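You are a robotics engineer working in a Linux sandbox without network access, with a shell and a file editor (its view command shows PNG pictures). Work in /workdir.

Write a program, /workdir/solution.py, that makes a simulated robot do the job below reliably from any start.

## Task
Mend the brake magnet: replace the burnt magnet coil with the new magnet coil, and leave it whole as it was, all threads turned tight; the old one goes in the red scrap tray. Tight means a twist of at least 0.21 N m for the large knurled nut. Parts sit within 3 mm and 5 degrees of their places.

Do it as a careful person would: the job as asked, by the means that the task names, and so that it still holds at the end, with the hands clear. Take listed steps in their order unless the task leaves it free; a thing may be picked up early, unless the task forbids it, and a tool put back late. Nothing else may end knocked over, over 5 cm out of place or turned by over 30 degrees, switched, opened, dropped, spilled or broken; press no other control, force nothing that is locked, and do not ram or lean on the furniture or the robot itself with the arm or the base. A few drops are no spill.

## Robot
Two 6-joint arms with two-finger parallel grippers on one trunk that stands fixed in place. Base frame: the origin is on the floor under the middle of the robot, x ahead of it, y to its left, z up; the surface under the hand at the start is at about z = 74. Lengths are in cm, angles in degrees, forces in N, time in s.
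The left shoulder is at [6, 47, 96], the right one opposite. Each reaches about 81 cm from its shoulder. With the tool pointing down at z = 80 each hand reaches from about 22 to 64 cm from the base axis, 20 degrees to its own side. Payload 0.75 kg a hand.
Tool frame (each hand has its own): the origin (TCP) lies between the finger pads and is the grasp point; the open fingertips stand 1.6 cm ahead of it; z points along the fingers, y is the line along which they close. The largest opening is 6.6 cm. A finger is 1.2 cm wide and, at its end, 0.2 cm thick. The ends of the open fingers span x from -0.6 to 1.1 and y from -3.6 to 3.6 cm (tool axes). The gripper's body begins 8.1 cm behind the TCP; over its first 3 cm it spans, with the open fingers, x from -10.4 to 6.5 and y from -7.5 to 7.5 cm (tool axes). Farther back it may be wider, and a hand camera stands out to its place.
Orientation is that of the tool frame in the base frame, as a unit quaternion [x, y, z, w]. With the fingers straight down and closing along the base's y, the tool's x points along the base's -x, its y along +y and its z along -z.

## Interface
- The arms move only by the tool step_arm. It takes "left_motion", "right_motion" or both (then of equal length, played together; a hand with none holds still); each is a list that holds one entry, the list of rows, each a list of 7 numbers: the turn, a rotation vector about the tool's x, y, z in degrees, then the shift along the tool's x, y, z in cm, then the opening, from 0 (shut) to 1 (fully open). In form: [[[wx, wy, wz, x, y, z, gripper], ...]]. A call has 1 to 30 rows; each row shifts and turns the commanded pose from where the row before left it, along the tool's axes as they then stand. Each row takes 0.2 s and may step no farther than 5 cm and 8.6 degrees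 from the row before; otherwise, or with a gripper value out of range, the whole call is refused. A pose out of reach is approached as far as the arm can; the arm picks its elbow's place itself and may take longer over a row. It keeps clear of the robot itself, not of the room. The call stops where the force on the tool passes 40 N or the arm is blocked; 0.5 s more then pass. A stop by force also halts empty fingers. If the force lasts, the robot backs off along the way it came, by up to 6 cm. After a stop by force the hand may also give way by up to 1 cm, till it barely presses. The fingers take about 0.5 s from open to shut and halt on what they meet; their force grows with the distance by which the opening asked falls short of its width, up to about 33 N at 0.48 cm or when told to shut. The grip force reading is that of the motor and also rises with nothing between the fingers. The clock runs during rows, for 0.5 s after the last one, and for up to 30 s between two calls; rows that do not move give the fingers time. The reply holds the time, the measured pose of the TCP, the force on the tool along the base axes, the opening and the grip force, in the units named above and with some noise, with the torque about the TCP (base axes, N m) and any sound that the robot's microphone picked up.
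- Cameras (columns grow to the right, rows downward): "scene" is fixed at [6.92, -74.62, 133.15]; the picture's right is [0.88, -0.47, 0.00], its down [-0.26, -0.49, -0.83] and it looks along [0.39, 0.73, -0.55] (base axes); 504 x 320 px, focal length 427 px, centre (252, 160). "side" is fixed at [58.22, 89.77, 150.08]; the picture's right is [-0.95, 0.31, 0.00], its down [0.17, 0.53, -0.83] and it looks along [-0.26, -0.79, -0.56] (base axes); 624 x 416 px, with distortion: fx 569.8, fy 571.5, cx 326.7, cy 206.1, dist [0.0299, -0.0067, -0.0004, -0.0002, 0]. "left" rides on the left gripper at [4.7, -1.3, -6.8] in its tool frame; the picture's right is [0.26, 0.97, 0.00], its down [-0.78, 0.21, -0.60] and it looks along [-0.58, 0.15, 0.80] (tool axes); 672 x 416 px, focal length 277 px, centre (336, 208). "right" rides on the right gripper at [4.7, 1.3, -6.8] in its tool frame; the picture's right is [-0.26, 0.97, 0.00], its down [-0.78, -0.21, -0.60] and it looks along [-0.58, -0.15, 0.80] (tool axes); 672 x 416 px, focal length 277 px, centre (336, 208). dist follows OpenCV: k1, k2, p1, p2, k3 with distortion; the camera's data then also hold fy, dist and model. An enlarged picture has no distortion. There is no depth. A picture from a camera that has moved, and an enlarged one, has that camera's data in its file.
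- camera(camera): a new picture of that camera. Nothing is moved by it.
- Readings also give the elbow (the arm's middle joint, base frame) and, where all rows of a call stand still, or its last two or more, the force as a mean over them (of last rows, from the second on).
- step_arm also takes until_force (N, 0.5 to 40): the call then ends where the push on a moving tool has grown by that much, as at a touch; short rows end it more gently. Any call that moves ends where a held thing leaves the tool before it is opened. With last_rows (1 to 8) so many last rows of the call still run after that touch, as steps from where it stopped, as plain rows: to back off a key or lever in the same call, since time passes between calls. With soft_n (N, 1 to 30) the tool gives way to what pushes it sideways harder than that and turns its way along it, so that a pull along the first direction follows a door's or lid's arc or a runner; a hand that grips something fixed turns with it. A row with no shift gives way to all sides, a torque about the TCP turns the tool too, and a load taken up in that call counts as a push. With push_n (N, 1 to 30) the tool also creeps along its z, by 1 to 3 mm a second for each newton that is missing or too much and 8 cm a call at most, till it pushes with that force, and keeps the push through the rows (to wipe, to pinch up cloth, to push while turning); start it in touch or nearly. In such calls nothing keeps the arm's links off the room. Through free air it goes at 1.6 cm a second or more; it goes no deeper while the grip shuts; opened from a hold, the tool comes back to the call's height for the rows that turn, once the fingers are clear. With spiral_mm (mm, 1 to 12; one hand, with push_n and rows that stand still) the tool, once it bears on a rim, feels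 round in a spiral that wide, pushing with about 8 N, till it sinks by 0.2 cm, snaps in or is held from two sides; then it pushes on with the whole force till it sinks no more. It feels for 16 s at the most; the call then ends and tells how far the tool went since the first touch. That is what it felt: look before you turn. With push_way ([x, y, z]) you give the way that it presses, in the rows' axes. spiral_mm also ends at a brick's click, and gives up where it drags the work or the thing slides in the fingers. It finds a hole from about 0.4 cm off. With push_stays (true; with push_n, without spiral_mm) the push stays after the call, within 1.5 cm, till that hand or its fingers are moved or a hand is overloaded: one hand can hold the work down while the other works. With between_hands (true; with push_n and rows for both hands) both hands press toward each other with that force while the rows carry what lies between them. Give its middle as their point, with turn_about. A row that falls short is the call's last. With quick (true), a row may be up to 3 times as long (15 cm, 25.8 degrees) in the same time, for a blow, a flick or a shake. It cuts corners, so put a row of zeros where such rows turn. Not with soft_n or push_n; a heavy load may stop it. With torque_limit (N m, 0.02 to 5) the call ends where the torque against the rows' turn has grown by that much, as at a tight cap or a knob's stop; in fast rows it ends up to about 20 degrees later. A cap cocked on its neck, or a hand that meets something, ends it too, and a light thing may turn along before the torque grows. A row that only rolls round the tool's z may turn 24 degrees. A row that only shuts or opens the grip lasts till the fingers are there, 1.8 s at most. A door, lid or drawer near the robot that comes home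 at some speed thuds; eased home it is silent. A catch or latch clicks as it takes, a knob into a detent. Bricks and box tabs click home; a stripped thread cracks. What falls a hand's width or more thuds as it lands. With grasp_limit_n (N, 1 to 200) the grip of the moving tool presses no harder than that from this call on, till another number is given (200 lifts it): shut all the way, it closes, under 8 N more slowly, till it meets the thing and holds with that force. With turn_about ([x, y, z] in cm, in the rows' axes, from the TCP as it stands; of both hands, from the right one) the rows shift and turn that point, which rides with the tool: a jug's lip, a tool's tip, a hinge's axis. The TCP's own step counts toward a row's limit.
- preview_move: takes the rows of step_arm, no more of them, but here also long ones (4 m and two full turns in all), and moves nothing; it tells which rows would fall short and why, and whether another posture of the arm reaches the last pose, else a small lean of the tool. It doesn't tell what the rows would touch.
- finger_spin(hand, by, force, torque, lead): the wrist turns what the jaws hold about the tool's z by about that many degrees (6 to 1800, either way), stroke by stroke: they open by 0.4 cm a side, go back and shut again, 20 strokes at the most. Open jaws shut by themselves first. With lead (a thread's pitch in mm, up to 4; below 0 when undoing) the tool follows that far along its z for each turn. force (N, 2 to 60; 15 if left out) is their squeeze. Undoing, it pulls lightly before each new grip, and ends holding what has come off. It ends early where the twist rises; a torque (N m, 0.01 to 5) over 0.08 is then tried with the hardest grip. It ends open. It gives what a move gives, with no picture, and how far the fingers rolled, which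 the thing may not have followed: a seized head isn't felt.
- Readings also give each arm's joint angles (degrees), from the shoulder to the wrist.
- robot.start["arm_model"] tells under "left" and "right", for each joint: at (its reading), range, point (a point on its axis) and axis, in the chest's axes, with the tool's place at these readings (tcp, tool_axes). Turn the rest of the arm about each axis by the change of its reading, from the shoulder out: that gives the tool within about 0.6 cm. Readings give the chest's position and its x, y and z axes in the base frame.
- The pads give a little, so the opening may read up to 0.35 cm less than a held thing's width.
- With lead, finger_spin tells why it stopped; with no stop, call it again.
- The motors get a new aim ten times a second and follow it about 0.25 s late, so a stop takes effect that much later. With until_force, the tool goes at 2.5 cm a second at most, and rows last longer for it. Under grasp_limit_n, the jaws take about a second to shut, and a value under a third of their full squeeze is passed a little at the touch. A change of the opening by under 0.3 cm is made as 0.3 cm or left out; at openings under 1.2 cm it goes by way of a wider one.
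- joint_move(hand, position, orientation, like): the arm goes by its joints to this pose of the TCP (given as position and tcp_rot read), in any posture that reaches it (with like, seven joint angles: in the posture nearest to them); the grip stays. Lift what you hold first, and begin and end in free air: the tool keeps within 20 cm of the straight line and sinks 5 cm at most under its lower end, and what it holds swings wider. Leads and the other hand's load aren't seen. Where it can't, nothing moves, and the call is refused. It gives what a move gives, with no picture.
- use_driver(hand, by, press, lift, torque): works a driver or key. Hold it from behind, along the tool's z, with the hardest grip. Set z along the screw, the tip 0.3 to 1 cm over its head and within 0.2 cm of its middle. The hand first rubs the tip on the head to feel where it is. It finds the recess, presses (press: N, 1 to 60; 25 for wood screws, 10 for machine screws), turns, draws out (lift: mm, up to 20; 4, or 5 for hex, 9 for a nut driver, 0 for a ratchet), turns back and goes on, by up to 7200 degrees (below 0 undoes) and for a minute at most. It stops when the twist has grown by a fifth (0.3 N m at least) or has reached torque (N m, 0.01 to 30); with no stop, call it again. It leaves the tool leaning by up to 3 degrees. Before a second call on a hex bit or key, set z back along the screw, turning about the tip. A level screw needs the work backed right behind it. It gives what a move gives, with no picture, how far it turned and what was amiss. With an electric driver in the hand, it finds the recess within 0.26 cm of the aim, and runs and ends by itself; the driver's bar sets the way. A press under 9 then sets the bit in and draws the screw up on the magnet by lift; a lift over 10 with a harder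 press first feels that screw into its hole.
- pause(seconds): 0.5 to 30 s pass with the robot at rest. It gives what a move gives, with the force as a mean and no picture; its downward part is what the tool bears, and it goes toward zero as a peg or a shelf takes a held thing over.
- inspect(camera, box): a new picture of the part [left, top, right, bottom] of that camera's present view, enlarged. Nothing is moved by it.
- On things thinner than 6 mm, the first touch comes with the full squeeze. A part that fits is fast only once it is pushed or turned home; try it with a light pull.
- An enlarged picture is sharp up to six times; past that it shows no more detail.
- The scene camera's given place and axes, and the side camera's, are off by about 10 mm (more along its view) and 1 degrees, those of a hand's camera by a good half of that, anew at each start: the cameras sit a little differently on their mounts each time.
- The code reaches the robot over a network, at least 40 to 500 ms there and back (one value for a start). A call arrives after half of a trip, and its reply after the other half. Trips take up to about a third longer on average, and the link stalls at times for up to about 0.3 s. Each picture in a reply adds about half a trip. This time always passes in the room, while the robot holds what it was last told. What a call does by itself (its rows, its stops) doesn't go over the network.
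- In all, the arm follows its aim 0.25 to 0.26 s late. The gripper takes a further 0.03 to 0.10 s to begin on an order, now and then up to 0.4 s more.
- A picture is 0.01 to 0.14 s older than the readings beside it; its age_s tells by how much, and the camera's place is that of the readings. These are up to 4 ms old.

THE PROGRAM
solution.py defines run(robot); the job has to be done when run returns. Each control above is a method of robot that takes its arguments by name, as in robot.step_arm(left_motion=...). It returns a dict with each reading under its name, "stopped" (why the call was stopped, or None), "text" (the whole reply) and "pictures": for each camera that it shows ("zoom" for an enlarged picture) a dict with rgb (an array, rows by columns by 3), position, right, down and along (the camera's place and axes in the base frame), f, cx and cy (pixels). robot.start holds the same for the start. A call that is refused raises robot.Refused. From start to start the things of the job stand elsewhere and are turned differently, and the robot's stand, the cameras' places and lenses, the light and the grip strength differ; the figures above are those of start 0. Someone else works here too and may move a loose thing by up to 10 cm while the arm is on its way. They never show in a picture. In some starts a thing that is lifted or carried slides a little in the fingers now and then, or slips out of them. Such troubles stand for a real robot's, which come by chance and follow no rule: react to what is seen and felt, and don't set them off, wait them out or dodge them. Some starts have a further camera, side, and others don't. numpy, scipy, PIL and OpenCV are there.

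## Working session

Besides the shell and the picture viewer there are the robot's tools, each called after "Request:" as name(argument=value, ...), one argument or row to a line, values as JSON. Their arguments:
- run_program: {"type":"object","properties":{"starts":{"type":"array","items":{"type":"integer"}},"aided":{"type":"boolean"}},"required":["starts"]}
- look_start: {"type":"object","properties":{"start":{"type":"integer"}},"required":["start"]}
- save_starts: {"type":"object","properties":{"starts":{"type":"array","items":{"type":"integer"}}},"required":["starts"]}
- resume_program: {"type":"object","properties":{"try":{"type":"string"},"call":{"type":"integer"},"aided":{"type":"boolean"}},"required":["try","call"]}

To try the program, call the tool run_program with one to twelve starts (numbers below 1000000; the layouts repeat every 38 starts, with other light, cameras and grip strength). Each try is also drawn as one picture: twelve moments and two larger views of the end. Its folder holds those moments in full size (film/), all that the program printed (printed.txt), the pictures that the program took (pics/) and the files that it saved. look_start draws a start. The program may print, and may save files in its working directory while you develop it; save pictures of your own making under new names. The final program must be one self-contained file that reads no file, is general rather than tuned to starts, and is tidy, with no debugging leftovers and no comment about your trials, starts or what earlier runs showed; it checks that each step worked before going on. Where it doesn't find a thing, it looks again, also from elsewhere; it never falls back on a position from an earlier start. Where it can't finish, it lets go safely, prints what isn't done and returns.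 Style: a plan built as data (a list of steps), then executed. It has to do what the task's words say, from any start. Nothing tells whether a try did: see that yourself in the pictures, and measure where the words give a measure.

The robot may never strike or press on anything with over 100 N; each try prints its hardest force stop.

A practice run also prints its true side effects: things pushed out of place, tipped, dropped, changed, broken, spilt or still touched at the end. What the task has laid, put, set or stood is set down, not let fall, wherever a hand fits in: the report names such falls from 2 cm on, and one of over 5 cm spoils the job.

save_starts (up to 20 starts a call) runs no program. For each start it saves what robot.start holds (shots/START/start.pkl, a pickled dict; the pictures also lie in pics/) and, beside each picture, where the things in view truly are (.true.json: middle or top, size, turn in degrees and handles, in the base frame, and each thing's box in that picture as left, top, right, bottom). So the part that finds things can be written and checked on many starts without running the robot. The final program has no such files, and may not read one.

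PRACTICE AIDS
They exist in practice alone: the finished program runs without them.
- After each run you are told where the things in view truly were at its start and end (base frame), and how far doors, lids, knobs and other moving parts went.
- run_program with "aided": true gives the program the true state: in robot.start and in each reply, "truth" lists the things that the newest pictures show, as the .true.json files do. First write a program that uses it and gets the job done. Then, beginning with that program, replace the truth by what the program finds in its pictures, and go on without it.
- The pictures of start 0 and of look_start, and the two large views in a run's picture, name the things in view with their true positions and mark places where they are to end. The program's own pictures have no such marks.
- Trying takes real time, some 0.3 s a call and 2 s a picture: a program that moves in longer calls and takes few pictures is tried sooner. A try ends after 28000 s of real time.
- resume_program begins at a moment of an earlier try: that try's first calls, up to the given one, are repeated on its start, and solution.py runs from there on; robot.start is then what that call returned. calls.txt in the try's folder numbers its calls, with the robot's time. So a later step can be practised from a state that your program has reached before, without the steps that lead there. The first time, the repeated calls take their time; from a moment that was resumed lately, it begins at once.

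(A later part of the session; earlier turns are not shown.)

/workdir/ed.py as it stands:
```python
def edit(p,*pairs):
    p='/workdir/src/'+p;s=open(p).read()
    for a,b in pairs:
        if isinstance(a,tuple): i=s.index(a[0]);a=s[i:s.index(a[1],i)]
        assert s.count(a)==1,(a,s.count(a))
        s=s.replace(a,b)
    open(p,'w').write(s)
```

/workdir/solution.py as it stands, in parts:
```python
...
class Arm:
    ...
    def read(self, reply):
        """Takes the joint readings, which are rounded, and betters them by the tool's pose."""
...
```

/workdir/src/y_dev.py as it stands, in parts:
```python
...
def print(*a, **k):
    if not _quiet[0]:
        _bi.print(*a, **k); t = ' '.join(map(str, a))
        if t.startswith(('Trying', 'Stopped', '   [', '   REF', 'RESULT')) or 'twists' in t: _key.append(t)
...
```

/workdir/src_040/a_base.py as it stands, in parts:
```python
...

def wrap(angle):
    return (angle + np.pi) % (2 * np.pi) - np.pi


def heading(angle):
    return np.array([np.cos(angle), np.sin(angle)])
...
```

```bash
cd /workdir && cat src/e_view.py src/f_scene.py
```

```text
# ---------------------------------------------------------------- finding things on the bench

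CELL = 0.5
GRID = np.stack(np.mgrid[8:80:CELL, -60:60:CELL], -1)
LEVELS = np.arange(0, 30, CELL, np.float32)
DECK = 10.0 * (GRID[..., 0] < 19.75)  # heights of the robot's own platform over the bench
SURE, LIKELY = 0.55, 0.4  # shares of a part's edges that must be found: anywhere, or where it is expected
ENOUGH_POINTS = 60  # along its edges, to tell whether a part is where it is expected


def mean_around(values, inner, outer):
    """For each cell of a map, the mean over a ring round it."""
    distance = np.hypot(*np.mgrid[-12:12.1:CELL, -12:12.1:CELL])
    ring = (distance >= inner) & (distance < outer)
    return cv2.filter2D(values.astype(float), -1, ring / max(ring.sum(), 1))


class View:
    """A hand camera's picture, with the arm's posture at the time."""

    def __init__(self, arm, picture):
        self.arm, self.picture, self.joints = arm, picture, arm.joints
        self.hiding = [(arm.held.shapes, inv(arm.mount) @ arm.hold)] if arm.held else []
        if arm.bench_colour is None:
            pixels, shown = self.level(0)
            colours = picture.colours(pixels[shown & (abs(GRID - (40, 0)) < (14, 45)).all(-1).ravel()])
            blueness = colours[:, 1] - colours[:, 0]
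            arm.bench_colour = np.median(colours[blueness > np.percentile(blueness, 90) - 0.15], 0)

    def camera(self, change=0):
        return self.arm.forward(self.joints + self.arm.offsets + change) @ self.arm.mount

    def along(self, point, z, change=0):
        """Where the line of sight to a point is at the height z, were the arm's offsets changed."""
        camera = self.camera(change)
        way = camera[:3, :3] @ moved(inv(self.camera()), point)
        return camera[:3, 3] + way * (z - camera[2, 3]) / way[2]

    def level(self, height):
        """The pixels of the grid's cells at a height over the bench, and which of them are in view."""
        cells = GRID.reshape(-1, 2)
        points = moved(inv(self.camera()), np.c_[cells, np.full(len(cells), BENCH_Z + height)])
        pixels = self.picture.project(points)
        return pixels, self.picture.shows(pixels) & (points[:, 2] > 1)

    def likeness(self, pixels, colour):
        off = (self.picture.colours(pixels) - self.arm.bench_colour - colour[0]) / colour[1]
        return np.exp(-(off ** 2).sum(1) / 2)

    def from_above(self, colour, height=0.0):
        """A map of where a colour shows, were it at that height."""
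        pixels, shown = self.level(height)
        return (shown * self.likeness(pixels, colour)).reshape(GRID.shape[:2])

    def leads(self, part, lift, weight=1.0):
        """Points where the part's top, or a patch of its side's colour, seems to show: (score, point)."""
        (_, top, top_colour), (*_, side_colour) = part.rings[0], part.rings[-1]
        found = []
        for colour, height, bore in ((top_colour, top, 0.3 * part.round), (side_colour, part.middle[2], 0)):
            likeness = self.from_above(colour, lift + height)
            hole, face, around = (mean_around(likeness, *np.multiply(ring, part.size))
                                  for ring in ((0, bore), (1.4 * bore, 0.85), (1.15, 1.55)))
            score = face * (1 - 0.9 * hole) * (1 - 0.7 * around) * weight
            peaks = (score == ndimage.maximum_filter(score, int(3 * part.size / CELL))) & (score > 0.08)
            found += [(s, self.along((*place, BENCH_Z + lift + height), BENCH_Z + lift + part.middle[2]))
                      for s, place in zip(score[peaks], GRID[peaks])]
        return [(score, point) for score, point in found
                if not any(better > score and norm(point - other) < part.size for better, other in found)]

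    def fit_placed(self, stack, near, spread, loose=False, others=(), tied=False, method=Fit.solve):
        """Fits parts that stand on each other near a pose, and the arm's offsets with them.

        stack lists (part, height). spread is that of the place and of the yaw, and with loose that of the
        height and the tilt too. A tied pose was read from about here, so it follows the offsets.
        """
        def where(x):
            centre = self.along(middle, middle[2] + x[8], x[:6] * tied) + (x[6], x[7], 0)
            return pose(centre, x[9:]) @ pose(-middle) @ near

        top, lift = stack[-1]
        middle = moved(near, np.add(top.middle, (0, 0, lift)))
        (shift, turn), (rise, tilt) = spread, spread if loose else (0.04, 0.05 * DEG)
        covariance = np.diag(np.r_[[0.06 * DEG] * 3, [0.15 * DEG] * 3, shift, shift, rise, tilt, tilt, turn] ** 2)
        covariance[:6, :6] += self.arm.offsets_covariance
        others = self.hiding + [(part.shapes, inv(self.camera()) @ at) for part, at in others]
        fit = method(Fit(self.picture, lambda x: inv(self.camera(x[:6])) @ where(x), covariance,
                         [(part.shapes, pose((0, 0, height))) for part, height in stack], others))
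        fit.pose, fit.loose = where(fit.x * np.r_[[1] * 8, [loose] * 3, 1]), loose
        return fit

    def fit_near(self, part, near, pivot, spread):
        """Fits a part near a pose in the camera's frame; spread is along and about the axes of the pivot."""
        fit = Fit(self.picture, lambda x: pivot @ pose(x[:3], x[3:]) @ inv(pivot) @ near,
                  np.diag(np.square(spread)), [(part.shapes, np.eye(4))]).solve()
        fit.pose = fit.place(fit.x)
        return self.judged(fit, part)

    def judged(self, fit, part, strict=False):
        """Gives a fit its merit: the share of edges found, if enough are in view and the colours agree."""
        place = fit.place(fit.x)
        hiding = [(shapes, place @ at) for shapes, at in fit.bodies] + list(fit.others)
        colours, coloured = {ring[2] for ring in part.rings}, []
        for colour in colours:
            rings = [rim(radius, z) for radius, z, own in part.rings if own == colour]
            pixels = visible_edges(self.picture, place, [(rings, np.eye(4))], hiding)[1]
            if len(pixels) > 12:
                coloured.append(np.percentile(self.likeness(pixels, colour), 70) > 0.12)
        if strict and len(pixels := visible_edges(self.picture, place, fit.bodies[:1], hiding)[1]):
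            inside = 0.75 * pixels + 0.25 * pixels.mean(0)
            coloured.append(np.median(np.max([self.likeness(inside, colour) for colour in colours], 0)) > 0.2)
        enough, agree = (45 * part.size, all) if strict else (ENOUGH_POINTS, any)
        fit.merit = fit.match * min(1, fit.points / enough) * agree(coloured or [True])
        return fit

    def search(self, stack, point, lies, others, possible):
        """The best possible fit of a stack of parts in line with a point, lying at some (height, tilt, roll)."""
        def fitted(starts, method, par):
            """Fits from some starts (pose, loose), by how far they beat a par, the best first."""
            fits = []
            for near, loose in starts:
                fit = self.fit_placed(stack, near, (0.6 + 0.2 * top.size, 10 * DEG), loose, others, True, method)
                fits.append(self.judged(fit, base, strict=True))
            return sorted(fits, key=lambda fit: (par + 0.06 * fit.loose - fit.merit) * fit.points)

        (base, _), (top, lift) = stack[0], stack[-1]
        starts = []
        for height, tilt, roll in lies:
            for yaw in range(0, 1 if base.round and tilt % 180 == 0 else 360, 30):
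                near = upright(0, 0, BENCH_Z + height, yaw * DEG) @ base.resting(tilt, roll)
                middle = moved(near, np.add(top.middle, (0, 0, lift)))
                starts.append((pose(self.along(point, middle[2]) - middle) @ near, height > 0))
        starts = [start for start in starts if possible(*start)]
        if len(lies) > 1:
            sketches = fitted(starts, Fit.sketch, 0)
            starts = [(fit.pose, loose) for loose in (False, True)
                      for fit in [fit for fit in sketches if fit.loose == loose][:8]]
        return next((fit for fit in fitted(starts, Fit.solve, 0.5) if possible(fit.pose, fit.loose)), None)

    def adopt(self, fit):
        """Takes over the arm's offsets from a fit of placed parts; returns their pose."""
        self.arm.offsets, self.arm.offsets_covariance = self.arm.offsets + fit.x[:6], fit.covariance[:6, :6]
        return fit.pose


def relief(things):
    """A map of the heights over the bench of some things, given as (part, pose)."""
    above = np.c_[GRID.reshape(-1, 2), np.full(GRID.size // 2, BENCH_Z + 30)]
    heights = np.zeros(len(above))
    for part, at in things:
        start = moved(inv(at), above)
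        way = np.tile(np.array([1e-4, 2e-4, -1]) @ at[:3, :3], (len(start), 1))
        for shape in part.shapes:
            with np.errstate(all="ignore"):
                enter, leave = shape.span(start, way)
            top = np.where(enter < leave, 30 - enter, 0)
            if part is TRAY:
                top[(abs(start[:, :2]) < shape.high[:2] - 0.8).all(1)] = TRAY_FLOOR
            heights = np.maximum(heights, top)
    return heights.reshape(GRID.shape[:2])


def bare_top(views):
    """A map of where the bench's top shows."""
    bare = np.max([view.from_above(BARE) for view in views], 0) > 0.3
    patches, _ = ndimage.label(ndimage.binary_opening(ndimage.binary_closing(bare), iterations=2))
    sizes = np.bincount(patches.ravel())
    return (patches > 0) & (sizes[patches] > sizes[1:].max(initial=0) / 5)


class Bench:
    """What room there is on the bench, from views that show its bare top."""

    def __init__(self, views, known):
        bare = bare_top(views)
        top = np.zeros(bare.shape, np.uint8)
        cv2.fillConvexPoly(top, cv2.convexHull(cv2.findNonZero(bare.astype(np.uint8))), 1)
        self.inset = ndimage.distance_transform_edt(np.pad(top, 1), CELL)[1:-1, 1:-1]
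        self.open = bare | (ndimage.distance_transform_edt(relief(known) == 0, CELL) < 2.5)
        # Whatever else hides the top is taken to rise steeply from its outline.
        depth = ndimage.distance_transform_edt(~self.open, CELL)
        self.clutter = (2 + 2.7 * depth) * (~self.open & (self.inset > 2))
        self.chart(known)

    def chart(self, known):
        """Maps the heights, and the distance from anything in the space over the bench."""
        self.heights = np.max([DECK, self.clutter, relief(known)], 0)
        flat = np.array([CELL * cv2.distanceTransform(np.uint8(level >= self.heights), cv2.DIST_L2, 0).clip(max=99)
                         for level in LEVELS]) ** 2
        self.gaps = np.sqrt(np.dstack([(flat + (LEVELS[:, None, None] - level) ** 2).min(0) for level in LEVELS]))

    def cramp(self, tools, opening):
        """How much the open hand lacks of a fair gap to things, at some tool poses."""
        lack = 0
        for points, least, fair in ((both_sides(FINGER, opening), 0.1, 1.5), (both_sides(PALM), 1.2, 4)):
            points = points.reshape(-1, 3) @ tools[:, :3, :3].transpose(0, 2, 1) + tools[:, None, :3, 3]
            cells = ((points - (*GRID[0, 0], BENCH_Z)) / CELL).T
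            gap = ndimage.map_coordinates(self.gaps, cells, order=1, mode="nearest").min(0)
            over = (CELL * cells[2] - ndimage.map_coordinates(self.heights, cells[:2], order=0, mode="nearest")).min(0)
            lack = lack + 3 * np.maximum(fair - gap, 0) + (over < least) * (20 + 20 * np.minimum(least - over, 3))
        return lack

    def ways_out(self, point):
        """The headings from a point, each with a score for the room that it leads to at that height."""
        room = ndimage.distance_transform_edt((BENCH_Z + self.heights < point[2]) & (self.inset > 3), CELL).clip(max=8)
        ways = heading(np.array(ANY_TURN) * DEG)
        cells = ((point[:2] - GRID[0, 0])[:, None, None] + ways[..., None] * np.arange(1, 8)) / CELL
        return zip(ways.T, np.sqrt(ndimage.map_coordinates(room, cells, order=1)).sum(1))

    def shows(self, point, eye):
        """Whether a point lies over the open bench, and can be seen from the eye past the clutter."""
        sight = np.linspace(point, eye, 60) - (*GRID[0, 0], BENCH_Z)
        buried = ndimage.map_coordinates(self.clutter, sight.T[:2] / CELL, order=1) - sight[:, 2]
        return buried.max() < 4 and self.open[norm(GRID - point[:2], axis=-1) < 2].any()

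    def free_spot(self, arms, near):
        """A roomy place on the bench within reach of some arms; the middle is kept for handing over."""
        gap = (self.gaps - 0.4 * LEVELS)[..., LEVELS <= 10].min(-1)
        score = np.minimum(gap, 9) + np.minimum(gap, 4) + 0.4 * np.minimum(self.inset, 9)
        score -= 0.05 * norm(GRID - near, axis=-1) + (len(arms) == 1) * np.interp(abs(GRID[..., 1]), (8, 18), (4, 0))
        for arm in arms:
            distance = norm(GRID - arm.shoulder[:2], axis=-1)
            score -= np.interp(distance, (0, 30, 56, 60, 63, 163), (30, 0, 0, 1, 4.5, 400))
            score -= sum(5 * (norm(GRID - tool[:2, 3], axis=-1) < 5) for tool in arm.missed)
        usable = (gap > 3.5) & (self.inset > 5.5)
        if not usable.any():
            raise Trouble("there is no free place on the bench")
        return upright(*GRID[usable][score[usable].argmax()], BENCH_Z)


# ---------------------------------------------------------------- what is where

BENCH = "bench"
LOOKOUTS = [(27, 34, 106, 0, 0), (32, 9, 108, 0, 3), (33, 20, 107, -80, 0), (38, 22, 107, 0, 8), (42, 2, 108, 0, 0),
            (36, 40, 106, 0, 5), (32, 30, 106, 45, 0)]  # the left hand's x, y, z, yaw and lean
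FARTHEST = 70  # from a shoulder to a thing that can be worked on


class Scene:
    """Keeps track of the things, by looking with the hands."""

    def __init__(self, robot):
        self.arms = []
        self.arms += [Arm(robot, name, self.arms) for name in ("left", "right")]
        self.arms.sort(key=lambda arm: arm.side * arm.tool[1, 3])
        self.active = self.bench = None
        self.seated = {part: part.seat for part in (BURNT_COIL, PLATE, NUT)}  # heights on the stud, from below
        self.at = {}  # poses of the other things
        self.strays = {}  # parts that don't stand on the bench, and whether their height is uncertain
        self.sides = cycle((0, 100, -100))  # degrees round a place from which to look at it, in turn

    def base_of(self, part):
        return FRAME if part in self.seated else part

    def stack(self, base):
        return [(base, 0.0)] + (list(self.seated.items()) if base is FRAME else [])

    def pose_of(self, part):
        return lifted(self.at[FRAME], self.seated[part]) if part in self.seated else self.at[part]

    def known(self, *without):
        return [(part, lifted(at, height)) for base, at in self.at.items() for part, height in self.stack(base)
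                if part not in without]

    def in_front(self, thing):
        """The things that may hide some of a thing."""
        return [] if thing is FRAME else self.known(thing, TRAY)

    def forget(self, part):
        for table in (self.seated, self.at, self.strays):
            table.pop(part, None)

    def lookout(self, arm, index):
        x, y, z, yaw, lean = LOOKOUTS[index]
        return tool_pose((x, y * arm.side, z), yaw * arm.side * DEG, lean * DEG)

    def use(self, arm):
        """Clears the other arm out of the way."""
        if self.active not in (None, arm):
            self.withdraw()
        self.active = arm

    def withdraw(self):
        rest = self.lookout(self.active, 0)
        if norm(self.active.tool[:3, 3] - rest[:3, 3]) > 4:
            self.active.travel(rest)

    def confirm(self, view, thing, spread, tied=False):
        """Refines a thing's pose; tells whether it is where it is expected, or None where too little of it shows."""
        fit = view.fit_placed(self.stack(thing), self.at[thing], spread, self.strays.get(thing, False),
                              self.in_front(thing), tied)
        if view.judged(fit, thing).merit > LIKELY:
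            self.at[thing] = view.adopt(fit)
            return True
        return None if fit.points < ENOUGH_POINTS else False

    def spot(self, view, thing, point, anyhow=False):
        """Tells whether the view shows a thing in line with a point, and notes how it lies."""
        def possible(at, propped):
            """A thing rests on something, and not in or behind a leaflet as its picture there would seem to."""
            middle = moved(at, thing.middle)
            near = norm(GRID - middle[:2], axis=-1) < thing.size + 1.2
            rests = -0.8 < thing.points(at)[:, 2].min() - BENCH_Z < heights[near].max(initial=0) + 1.2
            leans = (heights + (self.bench.clutter if self.bench else 0))[near].any()
            return rests and (leans or not propped) and (not self.bench or self.bench.shows(middle, eye))

        eye = view.camera()[:3, 3]
        heights, lies = relief(self.known(thing)), [(0, 0, 0)]
        if anyhow:
            lies = [(height, *rest) for height in (0, 2, 7.5) for rest in thing.rests]
            lies += [(height, *lean) for height in (0.3, 6.5) for lean in thing.leans]
        fit = view.search(self.stack(thing), point, lies, self.in_front(thing), possible)
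        twins = [at for part, at in self.known(thing) if part.shapes is thing.shapes]
        if (not fit or fit.merit < SURE + 0.15 * fit.loose
                or any(norm(moved(at - fit.pose, thing.middle)) < 3 for at in twins)):
            return False
        self.forget(thing)
        self.at[thing] = view.adopt(fit)
        if fit.loose or tilt_of(fit.pose) > DEG:
            on_frame = inv(self.at[FRAME]) @ fit.pose
            askew = max(tilt_of(on_frame), 0 if thing.round else abs(yaw_of(on_frame)))
            if norm(on_frame[:2, 3]) < 0.45 and askew < 8 * DEG:
                self.forget(thing)
                self.seated[thing] = np.clip(on_frame[2, 3], thing.seat, STUD_TOP)
            else:
                self.strays[thing] = fit.loose
        return True

    def leads(self, views, thing, weight):
        """The likeliest points for a thing in some views: (view, point)."""
        weight = weight * np.any([norm(GRID - arm.shoulder[:2], axis=-1) < FARTHEST for arm in self.arms], 0)
        leads = [(score, view, point) for view in views for score, point in view.leads(*self.stack(thing)[-1], weight)]
        return [lead[1:] for lead in sorted(leads, key=lambda lead: -lead[0])[:3]]

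    def spot_in(self, views, thing, weight):
        return any(self.spot(view, thing, point) for view, point in self.leads(views, thing, weight))

    def vantages(self, near):
        """Where to look from: three sides of a place, then all over the bench."""
        arm = self.active
        for turn in islice(self.sides, 3):
            yaw = arm.bearing(near) + turn * DEG
            yield arm, tool_pose((*(near - 4 * heading(yaw)), BENCH_Z + 21), yaw)
        for arm in sorted(self.arms, key=lambda other: other is not arm):
            for index in range(len(LOOKOUTS)):
                yield arm, self.lookout(arm, index)

    def find(self, thing, near):
        """Looks for a thing from one place after another, and closely at whatever might be it."""
        top = self.stack(thing)[-1][0]
        weight = np.interp(norm(GRID - near, axis=-1), (10, 30), (1, 0.5))
        if self.bench:
            weight[self.bench.clutter > 0] *= 0.3
        for arm, tool in self.vantages(near):
            self.use(arm)
            arm.travel(tool)
            points = [point for _, point in self.leads([arm.look()], thing, weight)]
            if FRAME in self.at and thing is not TRAY:
                points.insert(1, moved(self.at[FRAME], np.add(top.middle, (0, 0, top.seat))))
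            for point in points:
                view = arm.look(point + (thing.size + 2) * np.r_[np.eye(3), -np.eye(3)])
                if self.spot(view, thing, point, anyhow=bool(thing.pinches)):
                    return
        raise Missing(f"the {thing.name} is nowhere to be seen")

    def survey(self):
        """Looks over the bench with both hands, calibrating them on the things of the job."""
        def amid_bare_top(thing):
            return np.clip(4 * mean_around(bare_top(views), thing.size + 1.5, thing.size + 4.5) - 0.6, 0, 1)

        views = []
        for indices, arm in product(([0], [1, 2]), self.arms):
            self.use(arm)
            for index in indices:
                arm.travel(self.lookout(arm, index))
                views.append(arm.look())
        near = self.active.tool[:2, 3]
        if self.spot_in(views, FRAME, amid_bare_top(FRAME)):
            near = self.at[FRAME][:2, 3]
            for view in views:
                self.spot_in([view], FRAME, norm(GRID - near, axis=-1) < 10)
        self.use(min(self.arms, key=lambda arm: norm(arm.shoulder[:2] - near)))
        for thing in (FRAME, TRAY, NEW_COIL):
            if thing is FRAME or not self.spot_in(views, thing, amid_bare_top(thing)):
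                self.find(thing, near)
            for view in views[::-1]:
                self.confirm(view, thing, (0.7, 3 * DEG))
        self.bench = Bench(views, self.known())

    def approach(self, arm, thing, tool):
        """Backs off from a tool pose at a thing and looks; tells whether it is still there, else finds it anew."""
        self.use(arm)
        backed_off = half_leaning(tool) @ pose((1.5, 0, min(-4, tool[2, 3] - BENCH_Z - 15)))
        arm.travel(arm.beside(tool) if arm.held and thing is FRAME else backed_off)
        view = arm.look()
        self.check_hold(view)
        if self.confirm(view, thing, (1.0, 3 * DEG)):
            return True
        if thing in (FRAME, TRAY):
            arm.doubt_offsets()
        self.find(thing, self.at[thing][:2, 3])
        return False

    def sight(self, arm, thing, again=False):
        """A close look at a thing under the hand, and at what the hand holds; looking again only refines."""
        around = [thing.points(self.at[thing])] + ([arm.held.points(arm.tool @ arm.hold)] if arm.held else [])
        view = arm.look(np.vstack(around))
        self.check_hold(view)
        if self.confirm(view, thing, (0.15, DEG) if again else (0.2, 1.5 * DEG), tied=again) is False:
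            raise Trouble(f"the {thing.name} is not where it was")
        return view

    def check_hold(self, view):
        """Measures how the held part sits in the fingers, in which it may have slid or swung."""
        arm, part = view.arm, view.arm.held
        if not part:
            return
        self.check_grip(arm)
        pad = pose(arm.pinch.pad)
        pivot, spread = inv(arm.mount) @ pad, np.array([0.2, 0.05, 0.2, 0.6 * DEG, 2.5 * DEG, 0.6 * DEG])
        fits = [view.fit_near(part, pivot @ pose(turn=(0, swing * DEG, 0)) @ inv(pad) @ arm.hold, pivot, slack * spread)
                for slack, swing in ((1, 0), (3, 0), (3, -20), (3, 20), (3, -40), (3, 40))]
        fit = max(fits, key=lambda fit: fit.merit + 0.07 * (fit is fits[0]))
        if fit.merit < LIKELY:
            raise Trouble(f"the {part.name} sits badly in the fingers")
        arm.hold, view.hiding = arm.mount @ fit.pose, [(part.shapes, fit.pose)]

    def look_at_hold(self, arm):
        """Measures the hold afresh, as far as the picture allows."""
        with suppress(Trouble):
            self.check_hold(arm.look(arm.held.points(arm.tool @ arm.hold)))
        self.check_grip(arm)

    def check_grip(self, arm):
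        if not arm.loaded:
            raise Trouble(f"the {arm.held.name} is not in the fingers")

    def check_seat(self, arm, part):
        view = self.sight(arm, FRAME)
        near = inv(view.camera()) @ self.pose_of(part)
        fit = view.fit_near(part, near, near, [0.08, 0.08, 0.4, 3 * DEG, 3 * DEG, 2 * DEG])
        if fit.merit < LIKELY or norm(fit.x[:3]) > 0.3 or norm(fit.x[3:]) > 5 * DEG:
            raise Trouble(f"the {part.name} does not sit right")
```

```bash
cd /workdir && cat src/g_plan.py src/h_work.py
```

```text
# ---------------------------------------------------------------- planning a move

DETOUR, NUDGE = 12, 60  # the efforts that a stop on the bench is worth, and nudging a part out of a corner
TILT_EFFORTS = {0: 0, 12: 5, 24: 10, 78: 42, 90: 40, 102: 42}  # of leaving a part to right itself, or on its side


@dataclass
class Leg:
    """One carry of a part by one arm."""
    arm: Arm
    part: Part
    pinch: Pinch
    hold: np.ndarray  # the part's pose in the tool frame
    turn: np.ndarray  # a turn of the part that leaves it as it is, and from which that hold counts
    place: object
    spot: np.ndarray = None  # a pose on the bench, if that is the place


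def spins(degrees):
    return np.array([upright(0, 0, 0, angle * DEG) for angle in degrees])


class Planner:
    """Chooses arms, grips and places for a part, by the effort that they take."""

    def __init__(self, scene, part):
        self.scene, self.part = scene, part
        self.source = FRAME if part in scene.seated else BENCH
        scene.bench.chart(scene.known(part))

    def grips(self, at_frame):
        """The ways to grip the part: (pinch, hold)."""
        part = self.part
        if at_frame:
            pinches, leans = part.pinches[:1], np.arange(0, 0.85 * part.most_lean, 7 * DEG)
        else:
            pinches, leans = part.pinches, np.arange(-180, 180, 7.5) * DEG
        return [(pinch, pinch.hold(yaw, lean)) for pinch in pinches
                for yaw in ([0] if part.round and not pinch.by_ends else [0, np.pi])
                for lean in ([0] if pinch.by_ends else leans)]

    def efforts(self, arm, pinch, hold, poses, place):
        tools = poses @ inv(hold)
        if place is FRAME:
            blocks_view = self.part is PLATE and hold[0, 0] > 0
            return arm.strain(tools, STUD_TOP + 0.4 - self.part.seat, self.part.weight) + 5 * blocks_view
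        one_finger_low = np.maximum(abs(tools[:, 2, 1]) - 0.15, 0)
        return (arm.strain(tools, 3, self.part.weight) + self.scene.bench.cramp(tools, pinch.opening)
                + 100 * one_finger_low + self.part.pinches.index(pinch))

    def taking(self, arm, pinch, hold):
        """The least effort to take the part with a grip, and the turn that gives it."""
        part = self.part
        turns = spins(ANY_TURN if part.round and self.source is BENCH else part.play)
        if part.two_sided and part in self.scene.strays:
            turns = np.r_[turns, pose(np.multiply(part.middle, 2), (np.pi, 0, 0)) @ turns]
        poses = self.scene.pose_of(part) @ turns
        efforts = self.efforts(arm, pinch, hold, poses, self.source)
        for tool in arm.missed:
            off = poses @ inv(hold) - tool
            efforts += (norm(off[:, :3, 3], axis=1) < 4) * np.where(norm(off[:, :3, :3], axis=(1, 2)) < 0.7, 20, 6)
        return efforts.min(), turns[efforts.argmin()]

    def putting(self, arm, pinch, hold, place, spot=None):
        """The least effort to put the part in a place with a grip, and its pose there."""
        part, extra = self.part, 0
        if place is FRAME:
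            poses = lifted(self.scene.at[FRAME], part.seat) @ spins(part.play)
        elif place is TRAY:
            poses = lifted(self.scene.at[TRAY], TRAY_FLOOR) @ spins(ANY_TURN)
        else:
            tilts = {side * tilt for tilt in TILT_EFFORTS for side in (-1, 1) if tilt < 45 or part.round}
            poses = np.concatenate([spot @ spins(ANY_TURN) @ part.resting(tilt) for tilt in tilts])
            extra = np.repeat([TILT_EFFORTS[abs(tilt)] for tilt in tilts], len(ANY_TURN))
        efforts = self.efforts(arm, pinch, hold, poses, place) + extra
        return efforts.min(), poses[efforts.argmin()]

    def table(self, effort, grips, *arguments):
        return np.array([[effort(arm, *grip, *arguments)[0] for grip in grips] for arm in self.scene.arms])

    def best(self, efforts, grips, *destination):
        row, column = np.unravel_index(efforts.argmin(), efforts.shape)
        if efforts.min() > 1.5 * BARRED:
            raise Trouble(f"no hand gets at the {self.part.name}")
        arm, grip = self.scene.arms[row], grips[column]
        return Leg(arm, self.part, *grip, self.taking(arm, *grip)[1], *destination)

    def to_bench(self, *next_arm):
        """A leg to a free spot that suits the arm that takes the part, and the next one."""
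        grips = self.grips(self.source is FRAME)
        takes = self.table(self.taking, grips)
        taker, fair = self.scene.arms[takes.min(1).argmin()], takes.min(0) < takes.min() + 60
        spot = self.scene.bench.free_spot({taker, *next_arm}, self.scene.at[FRAME][:2, 3])
        grips = list(compress(grips, fair))
        return self.best(takes[:, fair] + self.table(self.putting, grips, BENCH, spot), grips, BENCH, spot)

    def cornered(self):
        """Whether the part lies so that no grip gets at it; a plate flat on the bench needs room on both sides."""
        if self.source is FRAME:
            return False
        most = NUDGE / 2 if self.part is PLATE and PLATE not in self.scene.strays else NUDGE
        misses = sum(len(arm.missed) for arm in self.scene.arms)
        return misses > 2 or self.table(self.taking, self.grips(False)).min() > most

    def nudge(self):
        """An arm, and the tool poses in the part's frame between which its shut fingertips bring the part out.

        A part that lies flat is best pushed from behind, any other is dragged down by its top.
        """
        at, bench = self.scene.at[self.part], self.scene.bench
        points, middle, slant = self.part.points(at), moved(at, self.part.middle), np.sin(tilt_of(at))
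        low, high, flat = points[:, 2].min(), points[:, 2].max(), slant < 0.15
        hands = np.array([tool_pose((0, 0, 0), yaw * DEG, lean * DEG) @ pose((-0.37, 0, -TIP))
                          for yaw in ANY_TURN for lean in (-24, -12, 0, 12, 24)])
        options = []
        for (way, room), arm in product(bench.ways_out(np.r_[middle[:2], low + 0.7]), self.scene.arms):
            behind = np.r_[middle[:2] - way * (((middle - points)[:, :2] @ way).max() + 1.2), low + 0.4]
            top = points[points[:, 2] > high - 0.3].mean(0) - np.r_[0.7 * slant * way, 0]
            drop = min(0, low + 2 * self.part.middle[2] - high)
            for start, stroke, depth in ((behind, (*9 * way, 0), 0), (top, (*7 * way, drop), 1)):
                path = [pose(start + np.multiply(stroke, share)) @ hands for share in (0, 0.5, 1)]
                efforts = sum(arm.strain(tools, 3, 0) + bench.cramp(tools, 0) for tools in path) / 1.5
                ends = [inv(at) @ lifted(tools[efforts.argmin()], -depth) for tools in path[::2]]
                options.append((efforts.min() - 3 * room + 30 * (flat == bool(depth)), arm, *ends))
        return min(options, key=lambda option: option[0])[1:]

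    def next_leg(self, place):
        """Straight to the place where that is easy enough, else by way of the bench."""
        if place is BENCH:
            return self.to_bench()
        grips = self.grips(FRAME in (self.source, place))
        takes, puts = self.table(self.taking, grips), self.table(self.putting, grips, place)
        stray, seated = self.part in self.scene.strays, self.source is FRAME
        detour = (takes.min() if seated else min(takes.min(), DETOUR)) + DETOUR + puts.min()
        if stray or detour < (takes + puts).min():
            leg = self.to_bench(self.scene.arms[puts.min(1).argmin()])
            if stray or seated or norm((leg.spot - self.scene.at[self.part])[:2, 3]) > 3:
                return leg
        return self.best(takes + puts, grips, place)


# ---------------------------------------------------------------- the work

STROKE = 2 * MOST_TWIST
STROKE_RISE = PITCH * STROKE / (2 * np.pi)
TIGHT, AMPLE = 0.28, 0.35  # N m to be read twice, or once; over what is asked, as the reading holds some friction


class Job(Scene):
    def move(self, part, place):
        """Brings a part to a place, leg by leg, and starts again from where it is after any trouble."""
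        troubled = False
        for _ in range(16):
            try:
                if troubled:
                    self.recover(part)
                troubled = False
                planner = Planner(self, part)
                if planner.cornered():
                    self.nudge_out(part, *planner.nudge())
                    continue
                leg = planner.next_leg(place)
                if self.take(leg):
                    self.put(leg.arm, leg.place, leg.spot)
                    if leg.place is place and part not in self.strays:
                        return
            except Trouble as trouble:
                print(f"Trying again: {trouble}")
                troubled = True
        raise Trouble(f"the {part.name} did not get to its place")

    def recover(self, part):
        """Gets the hands empty, and finds the part anew."""
        self.let_go()
        near, frame = self.active.tool[:2, 3], self.at[FRAME][:2, 3]
        if norm(near - frame) < 12:
            self.active.doubt_offsets()
            self.approach(self.active, FRAME, tool_pose((*frame, BENCH_Z + 14), self.active.bearing(frame)))
        self.forget(part)
        self.find(part, near)

    def on_stud(self, arm):
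        offset = (inv(self.at[FRAME]) @ arm.tool @ arm.hold)[:3, 3]
        return norm(offset[:2]) < 1 and offset[2] < STUD_TOP + 0.3

    def let_go(self):
        """Sets down what a hand holds; where that is gone, or fast on the stud, the hand only opens."""
        arm = next((arm for arm in self.arms if arm.held), self.active)
        self.use(arm)
        if arm.loaded and (not self.on_stud(arm) or self.comes_off(arm)):
            self.bench.chart(self.known())
            self.put(arm, BENCH, self.bench.free_spot([arm], arm.tool[:2, 3]))
        else:
            self.release(arm)

    # ------------------------------------------------------------ taking and putting

    def take(self, leg):
        """Grips a part and lifts it clear; tells False where it first had to be found elsewhere."""
        def grasp(height=0.0):
            return lifted(self.pose_of(part) @ leg.turn, height) @ inv(leg.hold)

        arm, part, base = leg.arm, leg.part, self.base_of(leg.part)
        if not self.approach(arm, base, grasp()):
            return False
        clear = max(3, part.points(self.pose_of(part))[:, 2].max() + 0.7 - moved(grasp(), (0, 0, TIP))[2])
        arm.grip = leg.pinch.opening / FULL_OPENING
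        arm.go(grasp(clear))
        self.sight(arm, base)
        arm.missed.append(grasp())
        arm.settle(grasp(clear), 0.25)
        if base is FRAME and part is NUT:
            self.unscrew(arm)
        elif norm(arm.settle(grasp(), 0.1)) > (1 if part in self.strays else 0.5):
            raise Trouble(f"the fingers do not get round the {part.name}")
        else:
            arm.set_opening(0)
        if not arm.grips(leg.pinch):
            raise Trouble(f"the fingers missed the {part.name}")
        arm.held, arm.pinch, arm.hold = part, leg.pinch, leg.hold
        for each in self.arms:
            each.missed.clear()
        start, rise = arm.tool, 2
        if base is FRAME or part in self.strays:
            rise = max(1, BENCH_Z + STUD_TOP + 1.2 - part.points(start @ leg.hold)[:, 2].min())
        self.forget(part)
        arm.go(*(lifted(start, height) for height in np.linspace(0.3, rise, 4)), pace=1, learn=False)
        arm.settle(lifted(start, rise), 0.5, tries=2)
        self.check_grip(arm)
        return True

    def nudge_out(self, part, arm, start, end):
        """Draws the shut fingertips between two tool poses in a part's frame, and finds the part anew."""
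        if self.approach(arm, part, self.at[part] @ start):
            arm.go(lifted(self.at[part] @ start, 4))
            self.sight(arm, part)
            arm.set_opening(0)
            start, end = self.at[part] @ start, self.at[part] @ end
            arm.settle(lifted(start, 1.6), 0.15, tries=3)
            for each in self.arms:
                each.missed.clear()
            arm.go(start, end, pace=0.7, learn=False)
            arm.go(lifted(arm.tool, 2.5), lifted(arm.tool, 5.5), pace=1.5)
            self.find(part, end[:2, 3])

    def put(self, arm, place, spot):
        """Brings the held part to its place, lets go and checks that it is there."""
        def aim():
            effort, at = planner.putting(arm, arm.pinch, arm.hold, place, spot)
            if effort > BARRED and place is not BENCH:
                raise Trouble(f"the {part.name} can't be brought to the {place.name} as it is held")
            return at

        part, planner = arm.held, Planner(self, arm.held)
        rise = STUD_TOP - part.seat if place is FRAME else 0
        if place is not BENCH and not any(self.approach(arm, place, lifted(aim(), rise) @ inv(arm.hold))
                                          for _ in range(3)):
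            raise Trouble(f"the {place.name} does not stay in its place")
        if place is FRAME:
            self.mount(arm, part, yaw_of(aim()) - yaw_of(self.at[FRAME]))
        else:
            self.set_down(arm, part, aim)

    def set_down(self, arm, part, aim):
        """Leaves the held part on a level top, at the pose that aim gives for the present hold."""
        for _ in range(2):
            at, before = aim(), arm.hold
            arm.travel(lifted(at, 3.5) @ inv(before))
            self.look_at_hold(arm)
            if norm(turn_of(arm.hold @ inv(before))) < 10 * DEG:
                break
        arm.settle(lifted(at, 0.8) @ inv(arm.hold), 0.3, tries=3)
        if not self.lower(arm, at, wriggle=()) and self.shortfall(arm, at) > 1:
            self.bench.clutter[norm(GRID - at[:2, 3], axis=-1) < 3] = self.shortfall(arm, at)
        left = arm.tool @ arm.hold
        self.release(arm)
        if tilt_of(at) > DEG:
            self.find(part, at[:2, 3])
        else:
            self.at[part] = upright(*left[:2, 3], at[2, 3], yaw_of(left))
            self.sight(arm, part)

    def mount(self, arm, part, turn):
        """Lines the held part up over the stud and brings it home."""
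        def goal(height):
            slid = moved(arm.hold, arm.pinch.point) * (part is NUT)
            if np.pi - tilt_of(arm.hold) > part.most_lean or norm(slid[:2]) > 0.45 or slid[2] > 0.8:
                raise Trouble(f"the {part.name} sits askew in the fingers")
            return lifted(spun(self.at[FRAME], turn), height) @ inv(arm.hold)

        self.sight(arm, FRAME)
        arm.go(goal(STUD_TOP + 1.5))
        if part is NUT:
            back = MOST_TWIST + arm.twist
            arm.roll(-back, 0)
            turn += back
        depths = np.linspace(STUD_TOP - 0.7, part.seat, 2 if part is PLATE else 5)
        for _ in range(4):
            arm.settle(goal(STUD_TOP + 0.9), 0.2)
            self.sight(arm, FRAME, again=True)
            arm.settle(goal(STUD_TOP + 0.35), 0.05)
            if (self.screw_on(arm, goal(STUD_TOP)) if part is NUT
                    else all(self.lower(arm, goal(depth) @ arm.hold) for depth in depths)):
                break
            arm.go(lifted(arm.tool, 0.5), goal(STUD_TOP + 1.5), pace=1, learn=False)
            arm.go(arm.beside(goal(STUD_TOP)))
            self.sight(arm, FRAME)
            arm.go(goal(STUD_TOP + 1.5))
        else:
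            raise Trouble(f"the {part.name} does not go onto the stud")
        self.seated[part] = part.seat
        self.release(arm)
        self.check_seat(arm, part)

    def shortfall(self, arm, at):
        """How far the held part is above a pose."""
        return (arm.tool @ arm.hold)[2, 3] - at[2, 3]

    def lower(self, arm, at, wriggle=(0.12, 0.24, 0.36)):
        """Lowers the held part till it is as deep as a pose, feeling round in circles where it catches."""
        def push(beyond):
            arm.go(lifted(at, -beyond) @ inv(arm.hold), pace=0.6, learn=False)

        push(0.2)
        if self.shortfall(arm, at) > 0.3:
            self.look_at_hold(arm)
            push(0.45)
        for radius in wriggle:
            caught = self.shortfall(arm, at)
            if caught > 0.35:
                arm.go(*(pose((*radius * heading(angle), caught)) @ spun(at, 10 * DEG * radius * np.sin(1.5 * angle))
                         @ inv(arm.hold) for angle in np.arange(16) * np.pi / 4), learn=False, press=6)
                if self.shortfall(arm, at) < caught - 0.15:
                    push(0.3)
        self.check_grip(arm)
        return self.shortfall(arm, at) < 0.4

    def release(self, arm):
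        arm.held = None
        arm.set_opening(arm.opening + 1.7)
        arm.go(lifted(arm.tool, 2.5), lifted(arm.tool, 5.5), pace=1.5)

    # ------------------------------------------------------------ the thread

    def regrip(self, arm, twist):
        """Opens, rolls to a twist and centres on the nut, keeping the fingertips well over the plate."""
        pinch = NUT.pinches[0]
        arm.roll(twist - arm.twist, pinch.width + 1.3, rise=1.8)
        position = moved(self.at[FRAME], np.add(pinch.point, (0, 0, max(self.seated[NUT], NUT.seat + 0.35))))
        miss = arm.settle(tool_pose(position, yaw_of(arm.tool) + np.pi), 0.15, slack=0.2)
        if norm(miss[:2]) > 0.45 or miss[2] > 0.7:
            raise Trouble("the fingers do not get round the nut")

    def turn_nut(self, arm, angle, **options):
        """Turns the nut between the fingers; tells whether a torque limit ended that."""
        resisted = arm.roll(angle, 0, **options)
        if not arm.grips(NUT.pinches[0]):
            raise Trouble("the nut is not in the fingers")
        return resisted

    def comes_off(self, arm):
        """Pulls on what the hand holds till it either follows or resists."""
        start = arm.tool
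        with suppress(Trouble):
            for pull in (0.7, 1.3, 1.9, 2.5):
                arm.go(lifted(start, pull), learn=False)
                if arm.pull > 13:
                    break
                if arm.tool[2, 3] - start[2, 3] > 0.6:
                    return True
        return False

    def unscrew(self, arm):
        for _ in range(16):
            self.regrip(arm, MOST_TWIST)
            self.turn_nut(arm, -STROKE)
            self.seated[NUT] = min(self.seated[NUT] + STROKE_RISE, STUD_TOP)
            if self.seated[NUT] > STUD_TOP - 0.25 and self.comes_off(arm):
                return
        raise Trouble("the nut does not come off")

    def screw_on(self, arm, goal):
        """Starts the nut on its thread and turns it tight; tells False where the thread didn't take."""
        arm.go(lifted(goal, -0.35), pace=0.6, learn=False)
        self.turn_nut(arm, STROKE)
        if self.comes_off(arm):
            arm.roll(-STROKE, 0)
            return False
        arm.held, self.seated[NUT], twists = None, STUD_TOP - 0.15, [0]
        for _ in range(16):
            self.seated[NUT] = max(self.seated[NUT] - STROKE_RISE, NUT.seat)
            pace = 12 * DEG if self.seated[NUT] < NUT.seat + 0.25 else 23 * DEG
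            try:
                self.regrip(arm, -MOST_TWIST)
                if self.turn_nut(arm, STROKE, pace=pace, torque_limit=0.15):
                    twists.append(self.twist_borne(arm))
                    if twists[-1] > AMPLE or min(twists[-2:]) > TIGHT:
                        return True
            except Trouble as trouble:
                print(f"Trying again: {trouble}")
                self.release(arm)
                self.sight(arm, FRAME)
        raise Trouble("the nut does not get tight")

    def twist_borne(self, arm):
        """Turns the nut on in small steps from a fresh grip; returns the most twist that it holds against."""
        self.regrip(arm, 0)
        most = 0
        for _ in range(6):
            self.turn_nut(arm, 4 * DEG)
            arm.play([STILL] * 4)
            most = max(most, arm.torque)
            if most > AMPLE:
                break
        return most


PLAN = [
    ("look over the bench", Job.survey),
    ("take off the nut", Job.move, NUT, BENCH),
    ("take off the yoke plate", Job.move, PLATE, BENCH),
    ("put the burnt coil in the scrap tray", Job.move, BURNT_COIL, TRAY),
    ("fit the new coil", Job.move, NEW_COIL, FRAME),
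    ("refit the yoke plate", Job.move, PLATE, FRAME),
    ("screw the nut on tight", Job.move, NUT, FRAME),
    ("take the hands clear", Job.withdraw),
]


def run(robot):
    job = Job(robot)
    for index, (title, action, *arguments) in enumerate(PLAN):
        try:
            action(job, *arguments)
        except (Trouble, Missing, robot.Refused) as reason:
            print(f"Stopped: {reason}. Not done: " + "; ".join(step[0] for step in PLAN[index:]))
            for last_act in (job.let_go, job.withdraw):
                with suppress(Trouble, Missing, robot.Refused):
                    last_act()
            return
        print("Done:", title)
```

```bash
cd /workdir && sed -i "s/'\\\\n' \* 2200/' ' * 2200/" src/y_dev.py && grep -n "2200" src/y_dev.py; ./build.sh final && wc solution.py && (python3 -m pyflakes solution.py 2>&1 | head); python3 - <<'E'
import ast,re,collections
s=open('/workdir/solution.py').read()
t=ast.parse(s)
names=set()
for n in ast.walk(t):
    if isinstance(n,(ast.FunctionDef,ast.ClassDef)): names.add(n.name)
    elif isinstance(n,ast.Name) and isinstance(n.ctx,ast.Store): names.add(n.id)
    elif isinstance(n,ast.Attribute) and isinstance(n.ctx,ast.Store): names.add(n.attr)
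    elif isinstance(n,ast.arg): names.add(n.arg)
    elif isinstance(n,ast.alias): names.add(n.asname or n.name)
c=collections.Counter(re.findall(r'\w+',s))
print([n for n in names if c[n]<2])
print(max(map(len,s.split('\n'))))
print(re.findall(r'open\(|pickle|truth|\.load',s))
E
```

```text
93:        _bi.print(' ' * 2200)
 1626  9936 80885 solution.py
python3.13: No module named pyflakes
['run', 'wrap']
120
['.load', '.load']
```

```bash
cd /workdir && grep -n "wrap(" src/*.py *.py exp/*.py | grep -v "^solution" | cut -c1-120 | head; python3 - <<'E'
from ed import edit
edit('a_base.py',('''def wrap(angle):
    return (angle + np.pi) % (2 * np.pi) - np.pi


''',''))
E
./build.sh final && cp solution.py final_043.py && grep -n "^[A-Z_, ]* = " solution.py | wc -l
```

```text
src/a_base.py:76:def wrap(angle):
t12.py:20:            out+=f' | {c} {job.at[base][:2,3]-T[name]["centre"][:2]} {wrap(yaw_of(job.at[base])-(T[name]["yaw"
t30.py:28:        out.append(f'{c} {err(th)}'+(f' yaw {wrap(yaw_of(j.at[th])-(T[NAMES[th]]["yaw"]+90)*DEG)/DEG:.0f}' if 
t34.py:28:                ye=abs(wrap(yaw_of(f.pose)-(T[NAMES[th]]['yaw']+90)*DEG))/DEG if th is FRAME else 0
t67.py:34:        out.append(f'{c} {err(th)}'+(f' yaw {wrap(yaw_of(j.at[th])-(T[NAMES[th]]["yaw"]+90)*DEG)/DEG:.0f}' if 
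52
```

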